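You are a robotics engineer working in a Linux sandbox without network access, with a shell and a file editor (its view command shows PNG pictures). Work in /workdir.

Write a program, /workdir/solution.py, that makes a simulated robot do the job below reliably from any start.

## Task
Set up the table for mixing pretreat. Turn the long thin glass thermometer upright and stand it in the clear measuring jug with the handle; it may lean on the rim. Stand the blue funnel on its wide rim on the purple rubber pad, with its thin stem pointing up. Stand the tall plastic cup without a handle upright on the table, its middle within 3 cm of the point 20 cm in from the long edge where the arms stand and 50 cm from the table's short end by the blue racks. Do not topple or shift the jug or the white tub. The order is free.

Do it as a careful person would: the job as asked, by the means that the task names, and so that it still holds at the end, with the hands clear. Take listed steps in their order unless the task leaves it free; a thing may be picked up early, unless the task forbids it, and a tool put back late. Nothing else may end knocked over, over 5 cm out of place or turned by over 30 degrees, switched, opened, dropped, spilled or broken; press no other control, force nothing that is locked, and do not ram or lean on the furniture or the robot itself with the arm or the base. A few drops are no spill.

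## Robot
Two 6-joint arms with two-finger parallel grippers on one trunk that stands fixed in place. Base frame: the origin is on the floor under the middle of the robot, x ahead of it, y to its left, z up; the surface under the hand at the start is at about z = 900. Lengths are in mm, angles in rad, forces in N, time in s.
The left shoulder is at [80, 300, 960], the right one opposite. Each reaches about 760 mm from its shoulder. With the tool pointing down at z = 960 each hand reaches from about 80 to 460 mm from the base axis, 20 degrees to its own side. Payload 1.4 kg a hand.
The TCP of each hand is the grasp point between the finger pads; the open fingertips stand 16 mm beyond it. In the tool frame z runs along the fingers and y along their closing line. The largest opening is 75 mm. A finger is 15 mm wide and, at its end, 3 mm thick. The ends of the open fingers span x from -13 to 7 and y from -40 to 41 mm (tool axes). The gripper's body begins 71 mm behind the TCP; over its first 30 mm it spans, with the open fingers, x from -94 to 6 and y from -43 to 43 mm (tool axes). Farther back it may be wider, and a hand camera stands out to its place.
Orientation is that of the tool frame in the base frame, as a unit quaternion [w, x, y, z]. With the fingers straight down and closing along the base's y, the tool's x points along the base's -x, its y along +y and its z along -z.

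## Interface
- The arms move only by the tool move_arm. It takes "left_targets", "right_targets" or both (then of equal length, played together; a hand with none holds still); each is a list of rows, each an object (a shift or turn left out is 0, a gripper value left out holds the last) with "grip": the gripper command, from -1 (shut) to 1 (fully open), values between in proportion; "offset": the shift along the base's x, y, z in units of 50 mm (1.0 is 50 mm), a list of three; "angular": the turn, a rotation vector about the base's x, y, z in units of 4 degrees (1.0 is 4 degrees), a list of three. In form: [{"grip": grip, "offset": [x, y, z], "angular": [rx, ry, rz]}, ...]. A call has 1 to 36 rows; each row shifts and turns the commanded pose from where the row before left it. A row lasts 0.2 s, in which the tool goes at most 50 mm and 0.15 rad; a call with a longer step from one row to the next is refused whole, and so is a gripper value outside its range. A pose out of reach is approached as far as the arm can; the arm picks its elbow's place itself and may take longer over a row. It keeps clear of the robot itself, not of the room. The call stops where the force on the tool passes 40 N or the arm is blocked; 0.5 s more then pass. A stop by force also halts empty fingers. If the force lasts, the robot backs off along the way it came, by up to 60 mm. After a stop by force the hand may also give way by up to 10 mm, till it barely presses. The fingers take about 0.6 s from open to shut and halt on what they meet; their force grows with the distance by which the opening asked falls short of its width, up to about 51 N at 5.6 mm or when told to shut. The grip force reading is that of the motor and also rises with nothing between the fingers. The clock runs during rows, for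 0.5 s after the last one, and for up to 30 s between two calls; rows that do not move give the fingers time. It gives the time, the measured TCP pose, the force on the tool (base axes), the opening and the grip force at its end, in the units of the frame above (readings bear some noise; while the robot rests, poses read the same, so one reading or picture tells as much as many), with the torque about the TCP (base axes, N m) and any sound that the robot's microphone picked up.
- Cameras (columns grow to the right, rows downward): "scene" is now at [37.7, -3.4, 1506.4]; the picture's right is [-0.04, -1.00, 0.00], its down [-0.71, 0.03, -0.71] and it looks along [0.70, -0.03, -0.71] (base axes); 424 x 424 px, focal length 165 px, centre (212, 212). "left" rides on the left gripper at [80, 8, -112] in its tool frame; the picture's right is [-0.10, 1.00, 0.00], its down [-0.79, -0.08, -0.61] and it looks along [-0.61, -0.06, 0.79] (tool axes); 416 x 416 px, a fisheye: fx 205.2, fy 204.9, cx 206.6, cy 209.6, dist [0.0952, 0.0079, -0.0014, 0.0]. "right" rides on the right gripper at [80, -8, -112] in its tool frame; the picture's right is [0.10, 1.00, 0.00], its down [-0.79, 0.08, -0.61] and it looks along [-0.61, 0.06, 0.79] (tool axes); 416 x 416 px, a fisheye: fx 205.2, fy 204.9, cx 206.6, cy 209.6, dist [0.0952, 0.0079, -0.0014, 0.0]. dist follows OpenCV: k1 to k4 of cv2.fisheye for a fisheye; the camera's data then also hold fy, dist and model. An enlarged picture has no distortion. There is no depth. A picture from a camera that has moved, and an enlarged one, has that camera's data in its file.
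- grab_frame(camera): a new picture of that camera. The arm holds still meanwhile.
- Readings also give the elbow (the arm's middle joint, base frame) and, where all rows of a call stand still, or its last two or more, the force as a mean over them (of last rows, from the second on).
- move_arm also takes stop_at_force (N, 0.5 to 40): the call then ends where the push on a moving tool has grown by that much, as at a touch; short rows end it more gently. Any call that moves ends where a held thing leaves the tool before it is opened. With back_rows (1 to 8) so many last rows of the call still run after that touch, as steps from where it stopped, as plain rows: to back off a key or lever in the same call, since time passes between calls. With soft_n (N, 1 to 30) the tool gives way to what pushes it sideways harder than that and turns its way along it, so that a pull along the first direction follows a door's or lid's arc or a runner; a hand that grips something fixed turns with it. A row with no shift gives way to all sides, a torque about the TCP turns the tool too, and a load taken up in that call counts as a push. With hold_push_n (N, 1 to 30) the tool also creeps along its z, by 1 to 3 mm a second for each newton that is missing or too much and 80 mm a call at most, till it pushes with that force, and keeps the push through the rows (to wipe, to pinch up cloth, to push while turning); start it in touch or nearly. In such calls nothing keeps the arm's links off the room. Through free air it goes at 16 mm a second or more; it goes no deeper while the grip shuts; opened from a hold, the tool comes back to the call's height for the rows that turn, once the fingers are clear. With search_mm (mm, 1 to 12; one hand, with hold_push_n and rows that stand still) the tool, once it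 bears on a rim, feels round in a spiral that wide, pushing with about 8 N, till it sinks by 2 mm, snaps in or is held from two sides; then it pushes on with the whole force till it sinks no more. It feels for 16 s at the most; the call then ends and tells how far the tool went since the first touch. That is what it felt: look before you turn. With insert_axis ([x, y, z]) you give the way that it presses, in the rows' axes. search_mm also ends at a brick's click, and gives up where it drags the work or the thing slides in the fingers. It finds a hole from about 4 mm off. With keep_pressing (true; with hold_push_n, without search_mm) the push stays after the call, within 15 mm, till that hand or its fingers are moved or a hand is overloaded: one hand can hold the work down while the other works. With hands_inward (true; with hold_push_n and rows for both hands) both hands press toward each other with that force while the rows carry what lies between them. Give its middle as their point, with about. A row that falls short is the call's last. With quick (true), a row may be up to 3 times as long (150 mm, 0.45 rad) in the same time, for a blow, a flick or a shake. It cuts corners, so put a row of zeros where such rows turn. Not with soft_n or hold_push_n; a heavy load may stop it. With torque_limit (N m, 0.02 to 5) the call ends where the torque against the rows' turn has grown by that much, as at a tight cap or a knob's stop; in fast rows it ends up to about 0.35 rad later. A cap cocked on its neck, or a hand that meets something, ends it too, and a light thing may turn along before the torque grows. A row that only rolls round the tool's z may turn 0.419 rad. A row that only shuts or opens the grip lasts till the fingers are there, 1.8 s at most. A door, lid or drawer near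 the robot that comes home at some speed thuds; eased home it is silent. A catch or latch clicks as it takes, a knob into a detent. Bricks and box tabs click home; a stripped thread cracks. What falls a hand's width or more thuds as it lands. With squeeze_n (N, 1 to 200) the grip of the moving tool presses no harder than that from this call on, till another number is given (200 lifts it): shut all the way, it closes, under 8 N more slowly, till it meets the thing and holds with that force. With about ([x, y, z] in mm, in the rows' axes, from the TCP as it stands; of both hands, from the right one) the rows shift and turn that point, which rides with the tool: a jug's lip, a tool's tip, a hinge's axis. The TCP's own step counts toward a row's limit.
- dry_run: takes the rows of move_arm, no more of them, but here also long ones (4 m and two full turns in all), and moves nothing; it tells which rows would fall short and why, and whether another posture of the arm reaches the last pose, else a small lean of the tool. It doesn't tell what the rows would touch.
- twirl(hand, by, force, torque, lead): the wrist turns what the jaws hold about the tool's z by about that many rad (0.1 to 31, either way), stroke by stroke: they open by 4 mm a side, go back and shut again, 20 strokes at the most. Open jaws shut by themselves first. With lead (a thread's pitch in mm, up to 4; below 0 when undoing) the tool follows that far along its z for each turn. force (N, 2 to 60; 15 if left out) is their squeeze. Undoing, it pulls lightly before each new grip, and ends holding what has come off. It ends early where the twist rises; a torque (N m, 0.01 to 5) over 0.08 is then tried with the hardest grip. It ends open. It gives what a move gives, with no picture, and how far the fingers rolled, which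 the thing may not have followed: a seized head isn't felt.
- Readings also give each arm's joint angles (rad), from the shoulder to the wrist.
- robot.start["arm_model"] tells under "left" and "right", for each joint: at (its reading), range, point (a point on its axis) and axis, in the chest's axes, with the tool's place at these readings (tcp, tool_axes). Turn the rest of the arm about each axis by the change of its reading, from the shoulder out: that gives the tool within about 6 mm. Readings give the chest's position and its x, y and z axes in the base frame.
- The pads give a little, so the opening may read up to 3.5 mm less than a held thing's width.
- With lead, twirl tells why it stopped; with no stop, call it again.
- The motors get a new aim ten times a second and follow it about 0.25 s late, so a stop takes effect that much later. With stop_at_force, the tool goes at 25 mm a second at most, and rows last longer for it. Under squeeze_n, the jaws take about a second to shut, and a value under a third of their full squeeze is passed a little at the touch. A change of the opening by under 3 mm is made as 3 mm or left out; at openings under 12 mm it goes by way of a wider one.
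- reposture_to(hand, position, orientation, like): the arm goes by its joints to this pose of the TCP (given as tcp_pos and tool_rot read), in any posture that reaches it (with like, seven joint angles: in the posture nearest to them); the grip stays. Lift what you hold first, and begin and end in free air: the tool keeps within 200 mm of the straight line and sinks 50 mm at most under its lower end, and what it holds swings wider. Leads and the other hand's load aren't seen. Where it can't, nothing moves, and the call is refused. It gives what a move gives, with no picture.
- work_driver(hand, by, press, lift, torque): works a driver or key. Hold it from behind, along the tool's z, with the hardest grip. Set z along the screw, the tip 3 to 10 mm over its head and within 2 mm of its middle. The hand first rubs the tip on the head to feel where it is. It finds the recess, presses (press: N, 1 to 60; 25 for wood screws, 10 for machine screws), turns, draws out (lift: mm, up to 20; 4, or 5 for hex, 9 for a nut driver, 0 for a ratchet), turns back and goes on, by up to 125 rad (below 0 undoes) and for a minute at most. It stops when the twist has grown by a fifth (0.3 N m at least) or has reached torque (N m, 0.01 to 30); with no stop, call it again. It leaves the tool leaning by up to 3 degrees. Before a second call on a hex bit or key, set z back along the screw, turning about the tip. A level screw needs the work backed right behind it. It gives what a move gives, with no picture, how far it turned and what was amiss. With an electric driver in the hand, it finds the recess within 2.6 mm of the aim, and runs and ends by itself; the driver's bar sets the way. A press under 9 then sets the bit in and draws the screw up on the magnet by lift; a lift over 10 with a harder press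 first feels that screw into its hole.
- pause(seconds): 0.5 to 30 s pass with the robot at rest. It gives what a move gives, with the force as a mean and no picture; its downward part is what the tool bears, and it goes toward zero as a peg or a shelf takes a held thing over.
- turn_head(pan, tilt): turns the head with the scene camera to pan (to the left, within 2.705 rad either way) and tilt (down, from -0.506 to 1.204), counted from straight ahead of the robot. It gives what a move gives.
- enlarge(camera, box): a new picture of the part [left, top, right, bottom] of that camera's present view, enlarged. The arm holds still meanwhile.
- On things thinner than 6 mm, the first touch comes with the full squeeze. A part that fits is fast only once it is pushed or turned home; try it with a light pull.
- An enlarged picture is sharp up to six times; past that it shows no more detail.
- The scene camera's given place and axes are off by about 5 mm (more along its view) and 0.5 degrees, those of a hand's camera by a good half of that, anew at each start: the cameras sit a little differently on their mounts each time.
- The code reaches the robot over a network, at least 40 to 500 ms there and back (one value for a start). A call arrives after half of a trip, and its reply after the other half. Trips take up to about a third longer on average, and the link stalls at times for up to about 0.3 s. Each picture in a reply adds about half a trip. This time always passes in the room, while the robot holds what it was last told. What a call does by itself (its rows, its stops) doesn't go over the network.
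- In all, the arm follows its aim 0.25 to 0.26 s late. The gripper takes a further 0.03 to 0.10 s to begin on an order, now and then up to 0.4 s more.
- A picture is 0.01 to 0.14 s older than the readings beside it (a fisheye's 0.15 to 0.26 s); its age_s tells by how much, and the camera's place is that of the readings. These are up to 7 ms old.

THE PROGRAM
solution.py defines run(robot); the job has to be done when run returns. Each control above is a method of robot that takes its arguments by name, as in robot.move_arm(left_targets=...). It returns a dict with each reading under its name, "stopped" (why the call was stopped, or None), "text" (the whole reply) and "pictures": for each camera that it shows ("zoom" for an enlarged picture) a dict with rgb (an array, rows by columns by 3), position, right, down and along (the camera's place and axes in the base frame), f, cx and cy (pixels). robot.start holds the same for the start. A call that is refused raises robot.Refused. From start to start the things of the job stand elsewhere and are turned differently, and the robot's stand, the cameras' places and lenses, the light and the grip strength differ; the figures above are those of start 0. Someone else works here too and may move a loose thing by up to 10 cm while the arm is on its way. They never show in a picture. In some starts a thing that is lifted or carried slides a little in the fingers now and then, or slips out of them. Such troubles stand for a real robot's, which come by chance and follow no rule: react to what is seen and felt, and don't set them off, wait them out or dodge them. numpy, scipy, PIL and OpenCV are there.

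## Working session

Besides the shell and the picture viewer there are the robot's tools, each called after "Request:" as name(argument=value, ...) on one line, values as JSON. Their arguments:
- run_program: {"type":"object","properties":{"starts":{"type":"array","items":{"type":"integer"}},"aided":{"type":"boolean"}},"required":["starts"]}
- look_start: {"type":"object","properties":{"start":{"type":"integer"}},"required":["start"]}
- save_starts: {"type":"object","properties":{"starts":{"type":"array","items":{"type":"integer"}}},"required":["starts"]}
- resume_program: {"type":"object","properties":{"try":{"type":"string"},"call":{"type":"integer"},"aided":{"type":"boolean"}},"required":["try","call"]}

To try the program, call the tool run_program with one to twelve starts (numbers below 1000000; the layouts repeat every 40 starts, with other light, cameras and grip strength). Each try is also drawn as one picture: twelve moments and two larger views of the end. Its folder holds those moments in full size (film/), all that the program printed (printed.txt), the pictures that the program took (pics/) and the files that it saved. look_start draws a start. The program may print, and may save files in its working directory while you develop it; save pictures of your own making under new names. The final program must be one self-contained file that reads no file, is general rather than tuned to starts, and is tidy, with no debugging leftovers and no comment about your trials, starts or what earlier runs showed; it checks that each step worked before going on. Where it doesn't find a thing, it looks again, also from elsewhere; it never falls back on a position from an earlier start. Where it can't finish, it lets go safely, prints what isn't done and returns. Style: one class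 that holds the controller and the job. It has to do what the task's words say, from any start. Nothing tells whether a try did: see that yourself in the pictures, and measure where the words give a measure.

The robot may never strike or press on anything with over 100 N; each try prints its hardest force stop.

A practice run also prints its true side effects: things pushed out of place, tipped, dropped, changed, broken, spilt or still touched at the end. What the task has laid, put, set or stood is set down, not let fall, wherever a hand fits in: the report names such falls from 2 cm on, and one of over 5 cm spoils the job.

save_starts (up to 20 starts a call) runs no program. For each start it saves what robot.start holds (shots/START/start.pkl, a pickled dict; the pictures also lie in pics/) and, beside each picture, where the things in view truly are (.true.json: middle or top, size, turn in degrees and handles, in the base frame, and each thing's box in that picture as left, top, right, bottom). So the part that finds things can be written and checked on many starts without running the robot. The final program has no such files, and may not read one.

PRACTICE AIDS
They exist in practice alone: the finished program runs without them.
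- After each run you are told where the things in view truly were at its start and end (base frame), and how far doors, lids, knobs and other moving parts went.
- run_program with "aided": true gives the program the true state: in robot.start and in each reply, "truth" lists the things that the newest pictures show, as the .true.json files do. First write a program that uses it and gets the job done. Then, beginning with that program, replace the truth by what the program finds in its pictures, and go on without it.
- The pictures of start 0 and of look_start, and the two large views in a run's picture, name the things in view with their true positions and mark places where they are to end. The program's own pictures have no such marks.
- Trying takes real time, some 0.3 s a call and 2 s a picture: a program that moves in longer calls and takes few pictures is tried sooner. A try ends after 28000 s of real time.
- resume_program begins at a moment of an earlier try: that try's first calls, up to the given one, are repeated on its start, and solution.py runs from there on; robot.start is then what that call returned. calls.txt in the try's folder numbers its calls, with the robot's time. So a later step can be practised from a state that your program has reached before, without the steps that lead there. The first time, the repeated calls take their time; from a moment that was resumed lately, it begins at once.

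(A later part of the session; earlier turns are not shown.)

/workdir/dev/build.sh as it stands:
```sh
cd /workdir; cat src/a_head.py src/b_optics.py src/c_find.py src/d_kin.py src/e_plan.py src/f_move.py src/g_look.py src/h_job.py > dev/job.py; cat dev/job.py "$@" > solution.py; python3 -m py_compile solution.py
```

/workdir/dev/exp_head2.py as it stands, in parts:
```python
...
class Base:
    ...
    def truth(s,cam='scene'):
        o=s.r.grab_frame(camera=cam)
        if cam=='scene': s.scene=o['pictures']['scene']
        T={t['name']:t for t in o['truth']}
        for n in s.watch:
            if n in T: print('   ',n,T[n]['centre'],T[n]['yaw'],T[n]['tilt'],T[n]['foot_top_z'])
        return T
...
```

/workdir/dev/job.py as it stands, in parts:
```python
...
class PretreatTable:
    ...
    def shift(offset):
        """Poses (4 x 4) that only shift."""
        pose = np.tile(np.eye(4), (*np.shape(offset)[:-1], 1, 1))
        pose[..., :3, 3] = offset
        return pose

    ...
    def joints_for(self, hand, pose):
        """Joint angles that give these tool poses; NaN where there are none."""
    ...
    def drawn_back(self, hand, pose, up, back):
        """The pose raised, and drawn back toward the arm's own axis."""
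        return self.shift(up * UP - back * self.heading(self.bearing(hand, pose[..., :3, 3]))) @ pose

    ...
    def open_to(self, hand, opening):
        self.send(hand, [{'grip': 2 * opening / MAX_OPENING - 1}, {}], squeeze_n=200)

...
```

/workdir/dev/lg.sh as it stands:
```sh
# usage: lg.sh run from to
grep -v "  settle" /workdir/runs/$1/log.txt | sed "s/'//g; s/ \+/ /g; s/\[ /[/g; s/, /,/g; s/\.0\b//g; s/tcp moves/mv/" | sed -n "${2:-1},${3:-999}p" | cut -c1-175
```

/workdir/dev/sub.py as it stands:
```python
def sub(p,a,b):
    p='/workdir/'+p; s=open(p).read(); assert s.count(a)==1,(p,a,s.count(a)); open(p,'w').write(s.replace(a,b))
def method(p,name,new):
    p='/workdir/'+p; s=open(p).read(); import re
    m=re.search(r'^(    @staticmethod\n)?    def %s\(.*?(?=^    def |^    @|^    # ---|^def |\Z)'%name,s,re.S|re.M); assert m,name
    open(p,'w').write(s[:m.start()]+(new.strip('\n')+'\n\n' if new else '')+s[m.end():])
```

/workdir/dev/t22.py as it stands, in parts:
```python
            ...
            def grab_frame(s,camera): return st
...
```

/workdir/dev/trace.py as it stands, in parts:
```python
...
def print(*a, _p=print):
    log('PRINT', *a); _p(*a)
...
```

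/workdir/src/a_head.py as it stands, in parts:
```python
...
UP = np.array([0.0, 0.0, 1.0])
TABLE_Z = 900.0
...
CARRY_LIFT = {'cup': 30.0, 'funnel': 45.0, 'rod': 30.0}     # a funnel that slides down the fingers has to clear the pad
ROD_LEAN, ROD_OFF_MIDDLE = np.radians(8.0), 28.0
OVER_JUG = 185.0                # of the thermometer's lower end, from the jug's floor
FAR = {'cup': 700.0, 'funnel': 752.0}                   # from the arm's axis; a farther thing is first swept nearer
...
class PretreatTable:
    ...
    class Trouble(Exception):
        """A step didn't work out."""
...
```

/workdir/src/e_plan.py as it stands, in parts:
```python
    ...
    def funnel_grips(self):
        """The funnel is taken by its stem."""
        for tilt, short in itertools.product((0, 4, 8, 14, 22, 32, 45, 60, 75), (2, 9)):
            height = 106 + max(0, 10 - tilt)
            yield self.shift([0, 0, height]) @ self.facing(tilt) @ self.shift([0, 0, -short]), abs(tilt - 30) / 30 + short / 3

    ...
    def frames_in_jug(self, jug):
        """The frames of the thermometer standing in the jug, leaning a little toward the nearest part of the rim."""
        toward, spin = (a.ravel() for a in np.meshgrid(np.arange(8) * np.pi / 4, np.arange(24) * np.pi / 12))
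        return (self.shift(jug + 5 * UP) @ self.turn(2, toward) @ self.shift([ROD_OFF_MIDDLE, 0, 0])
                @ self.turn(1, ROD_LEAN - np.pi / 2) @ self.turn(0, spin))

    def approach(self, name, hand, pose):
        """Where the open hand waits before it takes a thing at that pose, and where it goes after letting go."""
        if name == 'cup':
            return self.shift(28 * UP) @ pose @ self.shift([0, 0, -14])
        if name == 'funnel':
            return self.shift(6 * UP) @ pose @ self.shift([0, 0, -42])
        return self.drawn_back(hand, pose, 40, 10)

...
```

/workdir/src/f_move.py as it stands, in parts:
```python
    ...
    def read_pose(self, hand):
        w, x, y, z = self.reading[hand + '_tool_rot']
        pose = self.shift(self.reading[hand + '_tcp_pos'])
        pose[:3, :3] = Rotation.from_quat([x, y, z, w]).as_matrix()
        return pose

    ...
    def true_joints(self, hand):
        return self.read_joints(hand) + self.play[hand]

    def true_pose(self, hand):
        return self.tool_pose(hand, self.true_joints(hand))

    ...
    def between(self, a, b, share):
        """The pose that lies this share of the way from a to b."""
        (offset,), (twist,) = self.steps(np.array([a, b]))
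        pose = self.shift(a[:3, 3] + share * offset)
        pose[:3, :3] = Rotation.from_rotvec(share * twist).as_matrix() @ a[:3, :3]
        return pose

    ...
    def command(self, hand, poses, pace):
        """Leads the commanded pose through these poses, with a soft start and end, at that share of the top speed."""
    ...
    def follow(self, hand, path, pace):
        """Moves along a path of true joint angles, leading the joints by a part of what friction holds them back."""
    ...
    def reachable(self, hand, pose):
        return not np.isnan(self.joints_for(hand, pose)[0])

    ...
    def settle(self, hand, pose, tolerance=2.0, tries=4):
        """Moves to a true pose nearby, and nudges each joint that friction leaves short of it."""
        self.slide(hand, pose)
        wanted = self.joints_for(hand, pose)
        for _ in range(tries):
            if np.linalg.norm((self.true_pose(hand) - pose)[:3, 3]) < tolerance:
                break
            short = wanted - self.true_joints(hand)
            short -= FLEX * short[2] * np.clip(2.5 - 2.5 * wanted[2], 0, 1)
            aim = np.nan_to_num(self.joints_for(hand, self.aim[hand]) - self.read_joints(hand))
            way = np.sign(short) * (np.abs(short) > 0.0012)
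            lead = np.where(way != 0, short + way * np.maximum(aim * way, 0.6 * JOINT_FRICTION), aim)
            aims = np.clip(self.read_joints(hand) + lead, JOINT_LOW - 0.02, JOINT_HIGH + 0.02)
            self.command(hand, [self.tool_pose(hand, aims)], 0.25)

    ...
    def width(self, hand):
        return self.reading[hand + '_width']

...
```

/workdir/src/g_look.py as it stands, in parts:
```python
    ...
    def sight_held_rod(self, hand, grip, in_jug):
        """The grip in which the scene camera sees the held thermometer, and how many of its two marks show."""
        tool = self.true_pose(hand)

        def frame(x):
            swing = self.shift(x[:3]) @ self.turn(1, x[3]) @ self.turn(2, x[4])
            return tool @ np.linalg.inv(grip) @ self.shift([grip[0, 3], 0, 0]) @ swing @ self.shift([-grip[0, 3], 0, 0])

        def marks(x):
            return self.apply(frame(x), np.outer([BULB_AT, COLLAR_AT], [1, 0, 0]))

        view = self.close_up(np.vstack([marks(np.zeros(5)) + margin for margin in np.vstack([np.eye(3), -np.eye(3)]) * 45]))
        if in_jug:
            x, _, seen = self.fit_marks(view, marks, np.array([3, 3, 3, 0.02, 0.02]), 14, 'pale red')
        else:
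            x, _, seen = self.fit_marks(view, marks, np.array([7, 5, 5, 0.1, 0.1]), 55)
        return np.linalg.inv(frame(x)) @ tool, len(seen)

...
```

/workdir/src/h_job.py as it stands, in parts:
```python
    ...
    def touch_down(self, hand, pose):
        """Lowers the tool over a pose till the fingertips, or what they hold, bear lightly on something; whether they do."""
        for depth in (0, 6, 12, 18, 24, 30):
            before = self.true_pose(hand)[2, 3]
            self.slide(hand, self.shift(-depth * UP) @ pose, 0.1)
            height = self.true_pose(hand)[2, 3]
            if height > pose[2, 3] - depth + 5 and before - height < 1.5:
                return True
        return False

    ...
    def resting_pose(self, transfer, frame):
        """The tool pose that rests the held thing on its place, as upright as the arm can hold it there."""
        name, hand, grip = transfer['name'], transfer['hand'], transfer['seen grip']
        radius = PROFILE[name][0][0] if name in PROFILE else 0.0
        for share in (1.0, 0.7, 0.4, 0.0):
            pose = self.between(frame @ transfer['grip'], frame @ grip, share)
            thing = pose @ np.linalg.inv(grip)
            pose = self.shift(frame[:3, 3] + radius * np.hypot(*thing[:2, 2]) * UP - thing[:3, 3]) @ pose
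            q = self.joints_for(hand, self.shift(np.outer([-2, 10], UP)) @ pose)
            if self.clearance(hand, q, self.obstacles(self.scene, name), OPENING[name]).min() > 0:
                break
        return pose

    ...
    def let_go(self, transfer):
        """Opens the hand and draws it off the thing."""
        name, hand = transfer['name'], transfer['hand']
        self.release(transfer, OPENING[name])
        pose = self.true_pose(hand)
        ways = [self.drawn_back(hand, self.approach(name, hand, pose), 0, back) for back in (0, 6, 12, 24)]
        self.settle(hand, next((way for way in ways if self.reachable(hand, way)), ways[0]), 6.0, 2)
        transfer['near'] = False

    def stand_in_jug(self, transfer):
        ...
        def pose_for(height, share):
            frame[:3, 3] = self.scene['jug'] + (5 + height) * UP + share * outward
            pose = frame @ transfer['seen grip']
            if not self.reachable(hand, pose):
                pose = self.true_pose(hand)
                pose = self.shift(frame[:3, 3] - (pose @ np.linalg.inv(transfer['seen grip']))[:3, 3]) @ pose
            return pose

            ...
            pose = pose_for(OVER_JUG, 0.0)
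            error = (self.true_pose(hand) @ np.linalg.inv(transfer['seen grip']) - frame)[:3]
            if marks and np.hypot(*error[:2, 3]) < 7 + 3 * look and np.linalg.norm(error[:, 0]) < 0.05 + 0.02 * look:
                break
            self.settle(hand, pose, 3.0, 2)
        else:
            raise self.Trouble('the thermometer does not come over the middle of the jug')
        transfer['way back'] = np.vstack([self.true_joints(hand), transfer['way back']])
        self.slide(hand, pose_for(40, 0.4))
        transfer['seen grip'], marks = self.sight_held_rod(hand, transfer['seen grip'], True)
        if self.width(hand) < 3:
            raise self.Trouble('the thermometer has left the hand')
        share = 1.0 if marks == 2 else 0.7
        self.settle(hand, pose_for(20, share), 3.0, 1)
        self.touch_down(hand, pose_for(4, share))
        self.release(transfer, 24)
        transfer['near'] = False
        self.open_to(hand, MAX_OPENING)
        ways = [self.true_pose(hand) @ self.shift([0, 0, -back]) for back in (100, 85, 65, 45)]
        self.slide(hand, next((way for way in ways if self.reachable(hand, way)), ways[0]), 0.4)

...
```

```bash
cd /workdir && sh dev/lg.sh 028_start28 | cut -c1-220 | grep -E "SURVEY|MAKE|SWEEP|gauge|PRINT"; echo; sh dev/lg.sh 028_start27 | cut -c1-220 | sed -n '10,45p'
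```

```text
#15 24s gauge left [1. -5.4 5.3 -4.7 2.1 1.8] [97. 98. 86.]
#19 34s gauge right [-0. 1.7 -1.8 0.3 0.3 -0.7] [91. 90. 69.]
#24 39s SURVEY {pad: [565,328,912,-100,7,0],rod: [393,-203,905,66,75,0],funnel: [806,-89,900],cup: [709,95,900],jug: [656,-320,900],tub: [919,135,900]} []
#24 39s MAKE rod right cost 1 tilt 75 [146.6 0. 12.6] to [411.5 -351.9 905. 0. 1. 0. ]
#51 87s SURVEY {pad: [565,328,912,-100,7,0],rod: [411,-347,905,-2,100,0],funnel: [806,-89,900],cup: [709,95,900],jug: [656,-320,900],tub: [919,135,900]} []
#51 87s MAKE cup left cost 2.4 tilt 26 [-0.1 47.1 138.2] to [551.1 -51.4 900. ]
#81 138s SURVEY {pad: [565,328,912,-100,7,0],rod: [411,-347,905,-2,100,0],funnel: [806,-89,900],cup: [549,-57,900],jug: [656,-320,900],tub: [920,135,900]} [cup]
#81 138s MAKE rod right cost 0.3 tilt 90 [205. 0. 11.5] to [656.2 -320.2 900. 0. 0. 1. ]
#117 198s SURVEY {pad: [565,328,912,-100,7,0],funnel: [806,-89,900],cup: [549,-56,900],jug: [656,-320,900],tub: [919,135,900],rod: [656,-320,900,-60,3,80]} [cup,rod]
PRINT Not done: the funnel does not stand on the pad

#43 78s touch True [405.4 222.2 1013.6] err [2.7 2.4 6.7] calls 2
#51 89s SURVEY {pad: [412,232,912,-37,93,0],rod: [319,-132,905,65,76,0],funnel: [402,239,912],cup: [622,306,900],jug: [396,-244,900],tub: [781,147,900]} [funnel]
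#51 89s MAKE rod left cost 1.8 tilt 82 [205. 1.6 11.4] to [395.9 -244.1 900. 0. 0. 1. ]
#54 99s sight [0.5 -0.3 -0.4 1.2 0.2 -2.3] [2. -1.7] [] [67.] mv [-1.8 1.6 -2.9] TRUE [421,-19,905] y50 t0 z[900,911]
#56 101s sight [0.5 0.1 -0.8 1.6 0.3 -2.2] [5.2 5.3] [yellow] [67.] mv [-0.6 -0.3 -1. ] TRUE [421,-19,905] y50 t0 z[900,911]
#58 102s sight [0.5 0.2 -0.9 1.7 0.4 -2. ] [1.3 2.5] [yellow] [68.] mv [-0.3 -0. -0.4] TRUE [421,-19,905] y50 t0 z[900,911]
#62 108s touch True [458.8 30.9 916.4] err [-0.3 -0.9 4.9] calls 2
#63 108s sight [0.5 1.1 -1.9 2.6 -0.1 -1.6] [-3. -2.6] [yellow] [61.] mv [0.5 0.4 1.4] TRUE [421,-19,905] y50 t0 z[900,911]
#64 112s shut w 10.1 25.1
PRINT Moving the rod: the left arm stopped: stopped in row 10 (left hand): the held thing left the tool; the commanded pose is now the measured one
#67 118s RECOVER stopped in row 10 (left hand): the held thing left the tool; the commanded pose is now the measured one []
#75 128s SURVEY {pad: [412,232,912,-37,93,0],rod: [325,-116,905,73,69,0],funnel: [402,238,912],cup: [622,306,900],jug: [396,-244,900],tub: [781,147,900]} [funnel]
#75 128s MAKE rod left cost 3.8 tilt 73 [251.6 1.8 12.5] to [395.9 -244.1 900. 0. 0. 1. ]
#78 136s sight [0.6 0.3 -1.1 1.7 0.8 -1.8] [1.9 0.4] [yellow] [70.] mv [-2.8 0.2 -4.9] TRUE [439,-14,906] y43 t0 z[900,911]
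#80 138s sight [0.5 0.5 -1.3 1.9 0.9 -1.8] [2. 1.8] [yellow] [70.] mv [-0.3 -0.1 -0.6] TRUE [439,-14,906] y43 t0 z[900,911]
#84 144s touch True [510.6 60.3 917.5] err [-1. 0.5 3.7] calls 2
#85 144s sight [0.5 1.5 -2.5 2.9 0.9 -1.5] [-0.2 0.3] [yellow] [67.] mv [-0.1 0.1 -0.1] TRUE [439,-14,906] y43 t0 z[900,911]
#86 148s shut w 9.9 21.2
#90 159s jug at [395.6 -244. ] [-0.3 0.1] TRUE [398,-258,972] y-100 t0 z[900,1045]
#91 159s rod [1.8 -11. -2.5] [0.3 1. ] 2 end-jug [-11.6 -10.2 187.6] way [-7.2 9.3] mid [373.2 -240.3 1236.6] TRUE [367,-233,1242
#95 163s rod [-1.3 -0.3 0.3] [0.1 -0.1] 2 end-jug [-0.6 1.4 186.1] way [-9.7 9. ] mid [380.5 -229.2 1234.8] TRUE [373,-221,1241
#97 167s rod [-4.4 3.7 5.2] [-0.5 -0.2] 2 end-jug [-6.9 12.2 37.9] way [-10.4 9.5] mid [373.2 -217.5 1086.4] TRUE [367,-210,1098
#105 180s touch True [350.8 -186. 1160.1] err [-1.9 0.7 -20.2] calls 6
#115 194s SURVEY {pad: [412,232,912,-37,93,0],funnel: [402,239,912],cup: [622,306,900],jug: [390,-234,900],tub: [781,147,900],rod: [390,-234,900,-21,19,96]} [funnel,rod]
#115 194s MAKE cup left cost 0.1 tilt 40 [-4.4 47.1 138.3] to [494.2 2.4 900. ]
#118 201s sight [0.8 -0.6 0.5 -0.6 0.3 -2.4] [0.8 -2.6] [77. 86. 69.] mv [2.5 3.1 -3.9] TRUE [625,302,970] y-130 t0 z[900,1040]
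#120 204s sight [0.9 -0.4 0.4 -0.6 0.3 -2.3] [0.2 0.7] [73. 87. 55.] mv [0.5 0.3 -1.1] TRUE [625,302,970] y-130 t0 z[900,1040]
#123 210s shut w 4.5 22.7
#126 212s held [-5 -1 1 -1 0 63] [-2 -1 1 -1 0 66] True foot [607.9 301.9 933.6] tilt 1 w 4.3 TRUE [610,298,1003] y-137 t1 z[931,1075]
#128 217s held [2 -2 -1 -2 1 74] True foot [485.1 8.6 928.3] tilt 2 w 3.9 TRUE [481,5,997] y-174 t2 z[925,1069]
#131 221s touch True [514.1 47.8 1037.8] err [1.9 -2.8 1.9] calls 2
#140 231s SURVEY {pad: [412,232,912,-37,93,0],funnel: [402,239,912],cup: [491,-6,900],jug: [390,-233,900],tub: [781,147,900],rod: [390,-233,900,-21,19,96]} [cup,funnel,rod]
PRINT The table is set.
```

```bash
cd /workdir && grep -n -B4 -A6 "pose is beyond" runs/028_start35/log.txt | cut -c1-200 | head -40; grep -n -B4 -A6 "pose is beyond" runs/029_start36/log.txt | cut -c1-200;  grep -n -B6 -A3 "pose is beyond" runs/028_start34/log.txt | cut -c1-200; grep MAKE runs/028_start35/log.txt
```

```text
31-#77 146s   shut w 14.9 16.4
32-#79 148s     settle [ 732.2  -93.9 1061. ] err [-0.8 -0.8 -4.7] calls 2
33-#80 148s   held [ 3  0  2 -2  0 89] True foot [744.  -94.7 943. ] tilt 1 w 14.9 TRUE [733.0, -90.0, 1003.0] y162.0 t1 z[939.0, 1067.0]
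34-#82 154s   held [ 0  0  0  0  0 80] True foot [553.8 270.3 962.7] tilt 2 w 14.9 TRUE [539.0, 268.0, 1018.0] y-149.0 t1 z[954.0, 1082.0]
35:PRINT Moving the funnel: a pose is beyond the right arm
36-#82 154s RECOVER None []
37-#85 161s     settle [ 747.3  -88.7 1027.2] err [ 1.1 -1.6 -0.2] calls 2
38-#87 165s     touch True [ 747.3  -88.7 1013.2] err [0.1 0.9 3. ] calls 2
39-#91 170s     settle [ 705.9  -89.1 1023.6] err [-0.4 -0.1  0.1] calls 2
40-#96 177s SURVEY {'pad': [561, 281, 912, -98, 21, 0], 'rod': [584, -131, 905, -86, 50, 0], 'funnel': [754, -86, 900], 'cup': [723, 118, 900], 'jug': [424, -352, 900], 'tub': [900, -144, 900]} []
41-#96 177s MAKE funnel right cost 8.6 tilt -0 [ -9.   0. 116.] to [560.6 280.6 912. ]
--
46-#106 201s   shut w 14.9 17.1
47-#108 204s     settle [ 729.5  -94.8 1061. ] err [-0.6 -1.  -0.6] calls 2
48-#109 204s   held [ 3  0  3 -2  1 89] True foot [743.9 -95.4 947.9] tilt 2 w 14.9 TRUE [731.0, -90.0, 1007.0] y162.0 t0 z[945.0, 1070.0]
49-#111 209s   held [ 0  0  0  0  0 79] True foot [552.3 269.1 959.3] tilt 2 w 14.9 TRUE [537.0, 267.0, 1016.0] y-149.0 t1 z[952.0, 1079.0]
50:PRINT Moving the funnel: a pose is beyond the right arm
51-#111 209s RECOVER None []
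52-#114 217s     settle [ 744.1  -89.6 1026.5] err [-0.3  0.1 -0.5] calls 2
53-#116 221s     touch True [ 744.1  -89.6 1012.5] err [-0.2  0.9  4.2] calls 2
54-#120 226s     settle [ 701.6  -87.5 1024.1] err [-0.6  0.6 -0.8] calls 2
55-#125 233s SURVEY {'pad': [561, 281, 912, -98, 21, 0], 'rod': [583, -131, 905, -86, 50, 0], 'funnel': [750, -85, 900], 'cup': [723, 118, 900], 'jug': [424, -352, 900], 'tub': [900, -144, 900]} []
56-#125 233s MAKE funnel right cost 1.3 tilt 14 [ -1.9   0.  106.5] to [515.5  89.7 900. ]
39-#94 179s   shut w 5.2 26.1
40-#96 182s     settle [ 659.5  241.5 1068.2] err [-1.  -0.6  1.4] calls 2
41-#97 182s   held [ 8  2 -3 -3  1 56] [  0   3   1 -11   0  54] True foot [669.  197.3 928.1] tilt 3 w 4.5 TRUE [665.0, 195.0, 998.0] y23.0 t4 z[923.0, 1073.0]
42-#99 188s   held [ 0  0  0 -2 -2 45] [-2 -2  3 -7 -1 41] True foot [ 555.4 -150.7  929.4] tilt 5 w 4.4 TRUE [552.0, -142.0, 996.0] y-7.0 t4 z[922.0, 1071.0]
43:PRINT Moving the cup: a pose is beyond the left arm
44-#99 188s RECOVER None []
45-#101 195s     settle [ 664.1  239.1 1055.6] err [-1.3 -0.1 -0.4] calls 1
46-#103 198s     touch True [ 664.1  239.1 1041.6] err [ 1.8 -0.3 -0.5] calls 2
47-#106 202s     settle [ 654.4  241.2 1076.6] err [ 1.1 -0.6 -5.1] calls 1
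48-#112 208s SURVEY {'pad': [454, 188, 912, -85, 53, 0], 'funnel': [455, 187, 912], 'cup': [668, 194, 900], 'jug': [527, -382, 900], 'tub': [877, -82, 900], 'rod': [527, -382, 900, -17, 15, 97]} ['fun
49-#112 208s MAKE cup left cost 1.0 tilt 26 [ -0.1 -47.1 138.2] to [ 548.5 -149.1  900. ]
42-#99 175s     touch True [361.1 -55.4 917.6] err [-1.1  0.9  4.8] calls 2
43-#100 175s   sight [-0.1 -2.9  3.4 -2.4 -0.6  2.7] [-0.4 -0.9] [] [62.] tcp moves [ 0.1 -0.1  0.1] TRUE [413.0, -73.0, 905.0] y155.0 t12 z[899.0, 912.0]
44-#101 179s   shut w 10.1 23.6
45-#102 181s     settle [351.3 -63.9 947.6] err [-1.4 -0.3 -3.2] calls 1
46-PRINT Moving the rod: the right arm stopped: stopped in row 7 (right hand): the held thing left the tool; the commanded pose is now the measured one
47-#103 183s RECOVER stopped in row 7 (right hand): the held thing left the tool; the commanded pose is now the measured one []
48:PRINT While backing out: a pose is beyond the right arm
49-#111 195s SURVEY {'pad': [543, 180, 912, -77, 64, 0], 'rod': [517, -152, 905, -91, 41, 0], 'funnel': [547, 176, 912], 'cup': [518, -57, 900], 'jug': [533, -313, 900], 'tub': [879, -9, 900]} ['cup',
50-#111 195s MAKE rod right cost 0.7 tilt 90 [230.    0.   11.5] to [ 533.3 -312.6  900.     0.     0.     1. ]
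51-#115 208s   sight [ 0.  -4.   4.2 -3.3 -0.1  2.1] [ 0.3 -1.4] ['yellow'] [70.] tcp moves [-0.1  1.3  0.1] TRUE [381.0, -86.0, 905.0] y156.0 t9 z[899.0, 912.0]
#22 35s MAKE rod left cost 3.5 tilt 50 [265.   -0.   11.9] to [ 588.3 -120.   905.    -0.9    0.5    0. ]
#49 87s MAKE funnel right cost 5.7 tilt -0 [ -9.   0. 116.] to [560.6 280.6 912. ]
#66 121s MAKE funnel right cost 7.1 tilt -0 [ -9.   0. 116.] to [560.6 280.6 912. ]
#96 177s MAKE funnel right cost 8.6 tilt -0 [ -9.   0. 116.] to [560.6 280.6 912. ]
#125 233s MAKE funnel right cost 1.3 tilt 14 [ -1.9   0.  106.5] to [515.5  89.7 900. ]
#150 284s MAKE funnel left cost 0.7 tilt 32 [ -1.7   0.  107.1] to [560.6 280.6 912. ]
#175 323s MAKE rod right cost 0.8 tilt 77 [207.9   0.   12.6] to [ 423.7 -352.1  900.     0.     0.     1. ]
#212 385s MAKE cup left cost 3.4 tilt 22 [  0.2 -47.3 139.9] to [ 494.9 -100.2  900. ]
```

```bash
cd /workdir && cp -r src src_bak_029 && python3 - <<'E'
import sys; sys.path.insert(0,'dev')
from sub import *
# lenient reach
method('src/f_move.py','slide','''
    def attainable(self, hand, pose):
        """The pose or, where it lies just beyond the arm, one close by that the arm gets to."""
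        for back in (0, 3, -3, 6, -6, 10, -10, 15, -15):
            if self.reachable(hand, self.drawn_back(hand, pose, 0, back)):
                return self.drawn_back(hand, pose, 0, back)
        raise self.Trouble(f'a pose is beyond the {hand} arm')

    def slide(self, hand, pose, pace=0.25):
        """Moves the tool straight to a true pose nearby."""
        start, pose = self.true_pose(hand), self.attainable(hand, pose)
        path = self.joints_for(hand, np.array([self.between(start, pose, share) for share in np.linspace(0.1, 1, 10)]))
        self.follow(hand, np.vstack([self.true_joints(hand), path[~np.isnan(path[:, 0])]]), pace)
''')
sub('src/f_move.py',"""        self.slide(hand, pose)
        wanted =""","""        pose = self.attainable(hand, pose)
        self.slide(hand, pose)
        wanted =""")
sub('src/h_job.py',"""        pose = self.true_pose(hand)
        ways = [self.drawn_back(hand, self.approach(name, hand, pose), 0, back) for back in (0, 6, 12, 24)]
        self.settle(hand, next((way for way in ways if self.reachable(hand, way)), ways[0]), 6.0, 2)
""","""        self.settle(hand, self.approach(name, hand, self.true_pose(hand)), 6.0, 2)
""")
sub('src/h_job.py',"np.outer([-2, 10], UP)","np.outer([-2, 14], UP)")
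sub('src/h_job.py',"for depth in (0, 6, 12, 18, 24, 30):","for depth in range(0, 43, 6):")
sub('src/e_plan.py',"abs(tilt - 30) / 30 + short / 3","abs(tilt - 30) / 30 + (short / 4) ** 2")
# two-stage standing in the jug
sub('src/a_head.py',"ROD_LEAN, ROD_OFF_MIDDLE = np.radians(8.0), 28.0\n","ROD_LEAN, ROD_OFF_MIDDLE = np.radians(6.0), 33.0\nJUG_FLOOR = 4.0\n")
sub('src/e_plan.py',"self.shift(jug + 5 * UP)","self.shift(jug + JUG_FLOOR * UP)")
sub('src/h_job.py',"self.scene['jug'] + (5 + height) * UP","self.scene['jug'] + (JUG_FLOOR + height) * UP")
sub('src/h_job.py',"""        self.slide(hand, pose_for(40, 0.4))
        transfer['seen grip'], marks = self.sight_held_rod(hand, transfer['seen grip'], True)
        if self.width(hand) < 3:
            raise self.Trouble('the thermometer has left the hand')
        share = 1.0 if marks == 2 else 0.7
        self.settle(hand, pose_for(20, share), 3.0, 1)
        self.touch_down(hand, pose_for(4, share))
""","""        self.settle(hand, pose_for(22, 0.4), 3.0, 1)
        if not self.touch_down(hand, pose_for(4, 0.4)) or self.width(hand) < 3:
            raise self.Trouble("the thermometer does not come down on the jug's floor")
        self.command(hand, [self.read_pose(hand)], 0.25)
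        height = (self.true_pose(hand) @ np.linalg.inv(transfer['seen grip']))[2, 3] - TABLE_Z - JUG_FLOOR
        transfer['seen grip'], marks = self.sight_held_rod(hand, self.shift([height, 0, 0]) @ transfer['seen grip'], True)
        share = 1.0 if marks == 2 else 0.7
        self.slide(hand, self.shift(14 * UP) @ self.true_pose(hand))
        self.settle(hand, pose_for(14, share), 2.0, 2)
        self.touch_down(hand, pose_for(0, share))
""")
sub('src/g_look.py',"np.array([3, 3, 3, 0.02, 0.02]), 14, 'pale red')","np.array([1.5, 7, 7, 0.02, 0.02]), 22, 'pale red')")
E
sh dev/build.sh dev/trace.py; grep -n "def sight_held_rod" -A6 dev/trace.py | head -5
```

```text
55:    def sight_held_rod(s, h, g, j):
56-        r = super().sight_held_rod(h, g, j); x, m = s.fit; f = s.true_pose(h) @ np.linalg.inv(r[0])
57-        s.L('  rod', x[:3], np.degrees(x[3:]), r[1], 'end-jug', f[:3, 3] - s.scene['jug'], 'way', f[:2, 0] * 100, 'mid', f[:3, 3] + 150 * f[:3, 0], s.tr('rod')[:27]); return r
58-    def settle(s, h, p, *a):
59-        n = s.robot.n; super().settle(h, p, *a); s.L('    settle', p[:3, 3], 'err', (s.true_pose(h) - p)[:3, 3], 'calls', s.robot.n - n, )
```

Request:
run_program(starts=[27,12,1,39], aided=true)

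```text
start 27: the program ran to its end; ended at 204 s after 118 calls; force stops 0; side effects: none; picture: runs/030_start27/film.png
truly, at the start (base frame, mm): lab thermometer middle [421.0, -19.0, 905.0], turned 50.0 degrees; measuring jug middle [398.0, -258.0, 972.0], turned -100.0 degrees; funnel middle [666.0, -100.0, 962.0], turned -111.0 degrees; rubber pad middle [417.0, 231.0, 906.0], turned -67.0 degrees; plastic cup middle [625.0, 302.0, 970.0], turned -130.0 degrees; white table far end top [680.0, -20.0, 900.0], turned 0.0 degrees; white ink tub middle [783.0, 144.0, 954.0], turned 77.0 degrees; sleeve hoop middle [427.0, -604.0, 989.0], turned -16.0 degrees; sleeve hoop middle [443.0, -610.0, 974.0], turned 0.0 degrees; bar clamp middle [322.0, -804.0, 791.0], turned 0.0 degrees; sleeve platen middle [473.0, -809.0, 941.0], turned 0.0 degrees
truly, at the end (base frame, mm): lab thermometer middle [394.0, -204.0, 1028.0], turned 113.0 degrees; measuring jug middle [398.0, -258.0, 972.0], turned -100.0 degrees; funnel middle [413.0, 228.0, 974.0], turned -66.0 degrees; rubber pad middle [417.0, 231.0, 906.0], turned -67.0 degrees; plastic cup middle [496.0, -11.0, 970.0], turned -171.0 degrees; white table far end top [680.0, -20.0, 900.0], turned 0.0 degrees; white ink tub middle [783.0, 144.0, 954.0], turned 77.0 degrees; sleeve hoop middle [427.0, -604.0, 989.0], turned -16.0 degrees; bar clamp middle [322.0, -804.0, 791.0], turned 0.0 degrees; sleeve hoop middle [443.0, -610.0, 974.0], turned 0.0 degrees
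The table is set.

start 12: the program ran to its end; ended at 250 s after 146 calls; force stops 0; side effects: none; picture: runs/030_start12/film.png
truly, at the start (base frame, mm): lab thermometer middle [422.0, -136.0, 905.0], turned -40.0 degrees; measuring jug middle [415.0, -332.0, 972.0], turned -178.0 degrees; funnel middle [721.0, -90.0, 962.0], turned -22.0 degrees; rubber pad middle [381.0, 121.0, 906.0], turned 3.0 degrees; plastic cup middle [620.0, 261.0, 970.0], turned -94.0 degrees; white table far end top [680.0, -20.0, 900.0], turned 0.0 degrees; white ink tub middle [815.0, 134.0, 954.0], turned -163.0 degrees; sleeve hoop middle [427.0, -604.0, 989.0], turned -16.0 degrees; sleeve hoop middle [443.0, -610.0, 974.0], turned 0.0 degrees; bar clamp middle [322.0, -804.0, 791.0], turned 0.0 degrees; sleeve platen middle [473.0, -809.0, 941.0], turned 0.0 degrees
truly, at the end (base frame, mm): lab thermometer middle [392.0, -333.0, 1028.0], turned 177.0 degrees; measuring jug middle [415.0, -332.0, 972.0], turned -178.0 degrees; funnel middle [387.0, 125.0, 974.0], turned 13.0 degrees; rubber pad middle [381.0, 121.0, 906.0], turned 3.0 degrees; plastic cup middle [503.0, -19.0, 970.0], turned -128.0 degrees; white ink tub middle [815.0, 134.0, 954.0], turned -163.0 degrees; sleeve hoop middle [427.0, -604.0, 989.0], turned -16.0 degrees; bar clamp middle [322.0, -804.0, 791.0], turned 0.0 degrees; sleeve hoop middle [443.0, -610.0, 974.0], turned 0.0 degrees
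The table is set.

start 1: the program ran to its end; ended at 288 s after 162 calls; force stops 0; side effects: none; picture: runs/030_start1/film.png
truly, at the start (base frame, mm): lab thermometer middle [433.0, -57.0, 905.0], turned -91.0 degrees; measuring jug middle [575.0, -323.0, 972.0], turned -55.0 degrees; funnel middle [743.0, 10.0, 962.0], turned 103.0 degrees; rubber pad middle [491.0, 287.0, 906.0], turned -82.0 degrees; plastic cup middle [678.0, 287.0, 970.0], turned 92.0 degrees; white table far end top [780.0, -120.0, 900.0], turned 0.0 degrees; white ink tub middle [951.0, 19.0, 954.0], turned 156.0 degrees
truly, at the end (base frame, mm): lab thermometer middle [515.0, -312.0, 1052.0], turned 179.0 degrees; measuring jug middle [575.0, -323.0, 972.0], turned -55.0 degrees; funnel middle [486.0, 291.0, 974.0], turned 132.0 degrees; rubber pad middle [491.0, 287.0, 906.0], turned -82.0 degrees; plastic cup middle [602.0, -105.0, 970.0], turned 57.0 degrees; white table far end top [780.0, -120.0, 900.0], turned 0.0 degrees; white ink tub middle [951.0, 19.0, 954.0], turned 156.0 degrees
Moving the rod: the thermometer does not come over the middle of the jug
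The table is set.

start 39: the program ran to its end; ended at 298 s after 152 calls; force stops 0; side effects: none; picture: runs/030_start39/film.png
truly, at the start (base frame, mm): lab thermometer middle [426.0, -34.0, 905.0], turned -38.0 degrees; measuring jug middle [482.0, -283.0, 972.0], turned -77.0 degrees; funnel middle [673.0, -111.0, 962.0], turned -177.0 degrees; rubber pad middle [443.0, 251.0, 906.0], turned 5.0 degrees; plastic cup middle [680.0, 265.0, 970.0], turned -134.0 degrees; white table far end top [680.0, -20.0, 900.0], turned 0.0 degrees; white ink tub middle [931.0, -19.0, 954.0], turned -146.0 degrees; sleeve hoop middle [427.0, -604.0, 989.0], turned -16.0 degrees; sleeve hoop middle [443.0, -610.0, 974.0], turned 0.0 degrees; bar clamp middle [322.0, -804.0, 791.0], turned 0.0 degrees; sleeve platen middle [473.0, -809.0, 941.0], turned 0.0 degrees
truly, at the end (base frame, mm): lab thermometer middle [452.0, -241.0, 1028.0], turned 133.0 degrees; measuring jug middle [482.0, -283.0, 972.0], turned -77.0 degrees; funnel middle [446.0, 232.0, 974.0], turned -114.0 degrees; rubber pad middle [443.0, 251.0, 906.0], turned 5.0 degrees; plastic cup middle [505.0, -16.0, 970.0], turned -164.0 degrees; white ink tub middle [931.0, -19.0, 954.0], turned -146.0 degrees; sleeve hoop middle [427.0, -604.0, 989.0], turned -16.0 degrees; bar clamp middle [322.0, -804.0, 791.0], turned 0.0 degrees; sleeve hoop middle [443.0, -610.0, 974.0], turned 0.0 degrees
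The table is set.
```

```bash
cd /workdir && for s in 27 12 39 1; do echo == $s; awk '/jug at/{p=1} /SURVEY/{p=0} p' runs/030_start$s/log.txt | cut -c1-220; done
```

```text
== 27
#67 127s   jug at [ 395.7 -244.1] [-0.2  0. ] TRUE [398.0, -258.0, 972.0] y-100.0 t0 z[900.0, 1045.0]
#68 127s   rod [ -1.5 -11.7  -2.7] [-0.3  0.9] 2 end-jug [ -6.8 -10.1 192.7] way [ 0.5 12.3] mid [ 389.5 -235.8 1241.6] TRUE [385.0, -230.0, 1245.0
#70 129s     settle [ 395.1 -203.4 1290.9] err [-0.6  0.5 -1.7] calls 2
#71 129s   rod [-0.4 -3.1 -0.7] [0.1 0. ] 2 end-jug [ -2.   -1.3 187.1] way [-0.1 10. ] mid [ 393.5 -230.4 1236.3] TRUE [388.0, -224.0, 1241.0
#72 134s     settle [ 396.7 -187.5 1128. ] err [-2.7 -0.6  0.3] calls 1
#76 140s     touch True [ 396.7 -187.5 1110. ] err [-1.8  0.1 -9.5] calls 4
#78 141s   rod [-0.8  2.6 15.5] [-1.5 -0.4] 2 end-jug [-4.4 19.9  1.9] way [-3.8 13.5] mid [ 385.6 -204.  1050.5] TRUE [388.0, -203.0, 1052.0
#81 145s     settle [ 405.9 -180.9 1116.6] err [0.2 0.2 0.5] calls 2
#84 151s     touch True [ 405.9 -180.9 1102.6] err [-1.7  0.8 -2.1] calls 3
== 12
#92 178s   jug at [ 425.6 -337.4] [-0.2  0.3] TRUE [415.0, -332.0, 972.0] y-178.0 t0 z[900.0, 1045.0]
#93 178s   rod [ 4.3 -1.8 -0.1] [-2.1  0.2] 2 end-jug [ 10.8  -2.5 188.2] way [-13.3   0.6] mid [ 416.4 -339.1 1236.9] TRUE [415.0, -333.0, 1241.0
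#95 180s     settle [ 386.6 -334.  1343.4] err [-2.3 -0.2  1.5] calls 2
#96 180s   rod [ 0.  -0.1  0. ] [0.  0.3] 1 end-jug [ -3.   -2.3 190.5] way [-10.2   0.8] mid [ 407.3 -338.5 1239.7] TRUE [406.0, -333.0, 1244.0
#97 185s     settle [ 373.4 -334.  1180.3] err [-1.6 -0.1 -1.5] calls 1
#101 190s     touch True [ 373.4 -334.  1162.3] err [  1.1   0.1 -10.2] calls 4
#103 191s   rod [-0.2 -0.   4.9] [-0.6 -0.8] 2 end-jug [-6.6  2.9  3.6] way [-14.7  -0.7] mid [ 397.  -335.6 1051.9] TRUE [401.0, -331.0, 1052.0
#106 194s     settle [ 358.9 -335.2 1168. ] err [ 0.8 -0.4 -0.5] calls 2
#109 198s     touch True [ 358.9 -335.2 1154. ] err [ 0.6 -0.7 -2.2] calls 3
== 39
#123 246s   jug at [ 475.2 -269.3] [ 0.1 -0.3] TRUE [482.0, -283.0, 972.0] y-77.0 t0 z[900.0, 1045.0]
#124 246s   rod [-14.8 -13.8   0.7] [-0.  -0.4] 2 end-jug [ -6.6  -5.4 165.9] way [-7.5  5.8] mid [ 457.4 -266.  1215.2] TRUE [457.0, -264.0, 1217.0
#127 252s     settle [ 460.2 -234.8 1307.8] err [-1.6  2.   4. ] calls 3
#128 252s   rod [-0.2 -1.1 -0.3] [-0.1 -0. ] 2 end-jug [ -0.   -1.7 193.3] way [-8.4  8.6] mid [ 462.5 -258.1 1242.2] TRUE [461.0, -255.0, 1245.0
#129 257s     settle [ 451.5 -224.4 1145. ] err [-1.  -0.2 -0. ] calls 1
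#133 265s     touch True [ 451.5 -224.4 1127. ] err [-0.6  1.4 -9.4] calls 4
#135 266s   rod [-0.2  0.9  3.1] [-0.6 -0.2] 2 end-jug [-7.3  8.4  3.6] way [-9.9  9.7] mid [ 453.1 -246.5 1052.2] TRUE [457.0, -247.0, 1053.0
#139 273s     settle [ 439.3 -213.5 1133.3] err [ 1.5  0.7 -3.2] calls 3
#142 279s     touch True [ 439.3 -213.5 1119.3] err [-1.   0.9 -2.4] calls 3
== 1
#95 176s   jug at [ 560.5 -312.7] [-0.8  0.6] TRUE [575.0, -323.0, 972.0] y-55.0 t0 z[900.0, 1045.0]
#96 176s   rod [0. 0. 0.] [0. 0.] 0 end-jug [ -1.3   2.  183.3] way [-9.2 -0.3] mid [ 545.5 -311.2 1232.7] TRUE [555.0, -311.0, 1277.0
#98 179s     settle [ 525.  -312.7 1317.1] err [-0.4 -0.8  2.2] calls 2
#99 179s   rod [0. 0. 0.] [0. 0.] 0 end-jug [  0.3  -0.8 191.3] way [-10.8  -0. ] mid [ 544.7 -313.5 1240.5] TRUE [553.0, -311.0, 1285.0
#102 182s     settle [ 525.  -312.7 1317.1] err [ 0.7  1.  -2.7] calls 3
#103 182s   rod [0. 0. 0.] [0. 0.] 0 end-jug [ -0.8   0.9 186.1] way [-9.8  0.1] mid [ 545.  -311.7 1235.3] TRUE [554.0, -311.0, 1281.0
#104 184s     settle [ 525.  -312.7 1317.1] err [ 0.7  0.9 -2.7] calls 1
#105 184s   rod [0. 0. 0.] [0. 0.] 0 end-jug [ -0.8   0.7 186.1] way [-9.8  0.1] mid [ 545.  -311.8 1235.3] TRUE [554.0, -311.0, 1281.0
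#108 187s     settle [ 525.  -312.7 1317.1] err [-1.  -0.8  1.7] calls 3
#109 187s   rod [0. 0. 0.] [0. 0.] 0 end-jug [ -0.7  -0.7 190.7] way [-10.6  -0. ] mid [ 544.  -313.5 1239.9] TRUE [553.0, -311.0, 1285.0
#112 190s     settle [ 525.  -312.7 1317.1] err [-0.9 -0.3  2.4] calls 3
PRINT Moving the rod: the thermometer does not come over the middle of the jug
#112 190s RECOVER None []
#115 202s     settle [ 418.5 -137.7  930.5] err [-1.1 -0.4  1.1] calls 1
#117 206s     touch True [ 418.5 -137.7  916.5] err [0.6 0.6 5.3] calls 2
#120 210s     settle [ 409.7 -141.5  961.6] err [-1.6 -0.5 -2.5] calls 1
#140 256s   jug at [ 560.6 -312.7] [-0.8  0.6] TRUE [575.0, -323.0, 972.0] y-55.0 t0 z[900.0, 1045.0]
#141 256s   rod [-8.6 -0.1  2.1] [0.3 0.3] 2 end-jug [ -3.1   3.3 177.6] way [-8.7 -0.2] mid [ 544.5 -309.8 1227. ] TRUE [552.0, -309.0, 1224.0
#142 261s     settle [ 515.7 -312.7 1137.3] err [-0.7  0.7 -2.2] calls 1
#145 266s     touch True [ 515.7 -312.7 1119.3] err [ 0.3  0.  -3.4] calls 3
#147 267s   rod [ 0.2  0.4 -1.5] [ 0.5 -0.2] 2 end-jug [-5.8  1.   4.2] way [-13.   -0.4] mid [ 535.3 -312.4 1052.9] TRUE [541.0, -310.0, 1053.0
#149 270s     settle [ 494.1 -313.1 1132.5] err [-1.1 -0.4 -1.5] calls 1
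#152 275s     touch True [ 494.1 -313.1 1118.5] err [-0.4 -0.1 -2. ] calls 3
```

```bash
cd /workdir && cat > dev/x_rel.py <<'E'


_run = run
def job(s):
    h = 'right'
    def tr(tag):
        o = s.robot.grab_frame(camera='scene'); t = s.robot.truth['lab thermometer']; j = s.robot.truth['measuring jug']
        print(tag, t['centre'], t.get('yaw'), t.get('tilt'), t.get('foot_top_z'), 'jug', j['centre'], j['yaw'], 'w', s.width(h), s.read_pose(h)[:3, 3])
    tr('touch')
    s.command(h, [s.read_pose(h)], 0.25); tr('eased')
    s.open_to(h, 14); tr('14')
    s.open_to(h, 24); tr('24')
    s.robot.pause(seconds=2); tr('wait')
    s.open_to(h, 75); tr('75')
    s.robot.pause(seconds=2); tr('wait')
    s.slide(h, s.true_pose(h) @ s.shift([0, 0, -85]), 0.4); tr('out')
    s.robot.pause(seconds=5); tr('wait')
def run(robot): _run(robot, job)
E
sh dev/build.sh dev/trace.py dev/x_rel.py
```

```text
(no output)
```

Request:
resume_program(try="030_start12", call=109, aided=true)

```text
start 12: the program ran to its end; ended at 216 s after 17 calls; force stops 0; side effects: none; picture: runs/031_start12/film.png
truly, at the start (base frame, mm): lab thermometer middle [422.0, -136.0, 905.0], turned -40.0 degrees; measuring jug middle [415.0, -332.0, 972.0], turned -178.0 degrees; funnel middle [721.0, -90.0, 962.0], turned -22.0 degrees; rubber pad middle [381.0, 121.0, 906.0], turned 3.0 degrees; plastic cup middle [620.0, 261.0, 970.0], turned -94.0 degrees; white table far end top [680.0, -20.0, 900.0], turned 0.0 degrees; white ink tub middle [815.0, 134.0, 954.0], turned -163.0 degrees; sleeve hoop middle [427.0, -604.0, 989.0], turned -16.0 degrees; sleeve hoop middle [443.0, -610.0, 974.0], turned 0.0 degrees; bar clamp middle [322.0, -804.0, 791.0], turned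 0.0 degrees; sleeve platen middle [473.0, -809.0, 941.0], turned 0.0 degrees
truly, at the end (base frame, mm): lab thermometer middle [378.0, -334.0, 1051.0], turned 178.0 degrees; measuring jug middle [415.0, -332.0, 972.0], turned -178.0 degrees; funnel middle [387.0, 125.0, 974.0], turned 13.0 degrees; rubber pad middle [381.0, 121.0, 906.0], turned 3.0 degrees; plastic cup middle [620.0, 261.0, 970.0], turned -94.0 degrees; white table far end top [680.0, -20.0, 900.0], turned 0.0 degrees; white ink tub middle [815.0, 134.0, 954.0], turned -163.0 degrees; sleeve hoop middle [427.0, -604.0, 989.0], turned -16.0 degrees; sleeve hoop middle [443.0, -610.0, 974.0], turned 0.0 degrees
touch [385.0, -335.0, 1052.0] -179.0 98 [903.0, 1202.0] jug [415.0, -332.0, 972.0] -178.0 w 9.9 [ 361.7 -333.  1157.3]
eased [385.0, -335.0, 1052.0] -179.0 98 [903.0, 1202.0] jug [415.0, -332.0, 972.0] -178.0 w 9.9 [ 361.7 -333.  1157.3]
14 [378.0, -334.0, 1051.0] 178.0 101 [903.0, 1199.0] jug [415.0, -332.0, 972.0] -178.0 w 14.1 [ 361.2 -333.1 1152.8]
24 [378.0, -334.0, 1051.0] 178.0 101 [903.0, 1199.0] jug [415.0, -332.0, 972.0] -178.0 w 24.0 [ 361.1 -333.2 1151.4]
wait [378.0, -334.0, 1051.0] 178.0 101 [903.0, 1199.0] jug [415.0, -332.0, 972.0] -178.0 w 24.0 [ 361.1 -333.2 1151.4]
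75 [378.0, -334.0, 1051.0] 178.0 101 [903.0, 1199.0] jug [415.0, -332.0, 972.0] -178.0 w 75.0 [ 361.5 -333.3 1149.1]
wait [378.0, -334.0, 1051.0] 178.0 101 [903.0, 1199.0] jug [415.0, -332.0, 972.0] -178.0 w 75.0 [ 361.5 -333.3 1149.1]
out [378.0, -334.0, 1051.0] 178.0 101 [903.0, 1199.0] jug [415.0, -332.0, 972.0] -178.0 w 75.0 [ 277.4 -324.8 1149.9]
wait [378.0, -334.0, 1051.0] 178.0 101 [903.0, 1199.0] jug [415.0, -332.0, 972.0] -178.0 w 75.0 [ 277.4 -324.8 1149.9]
```

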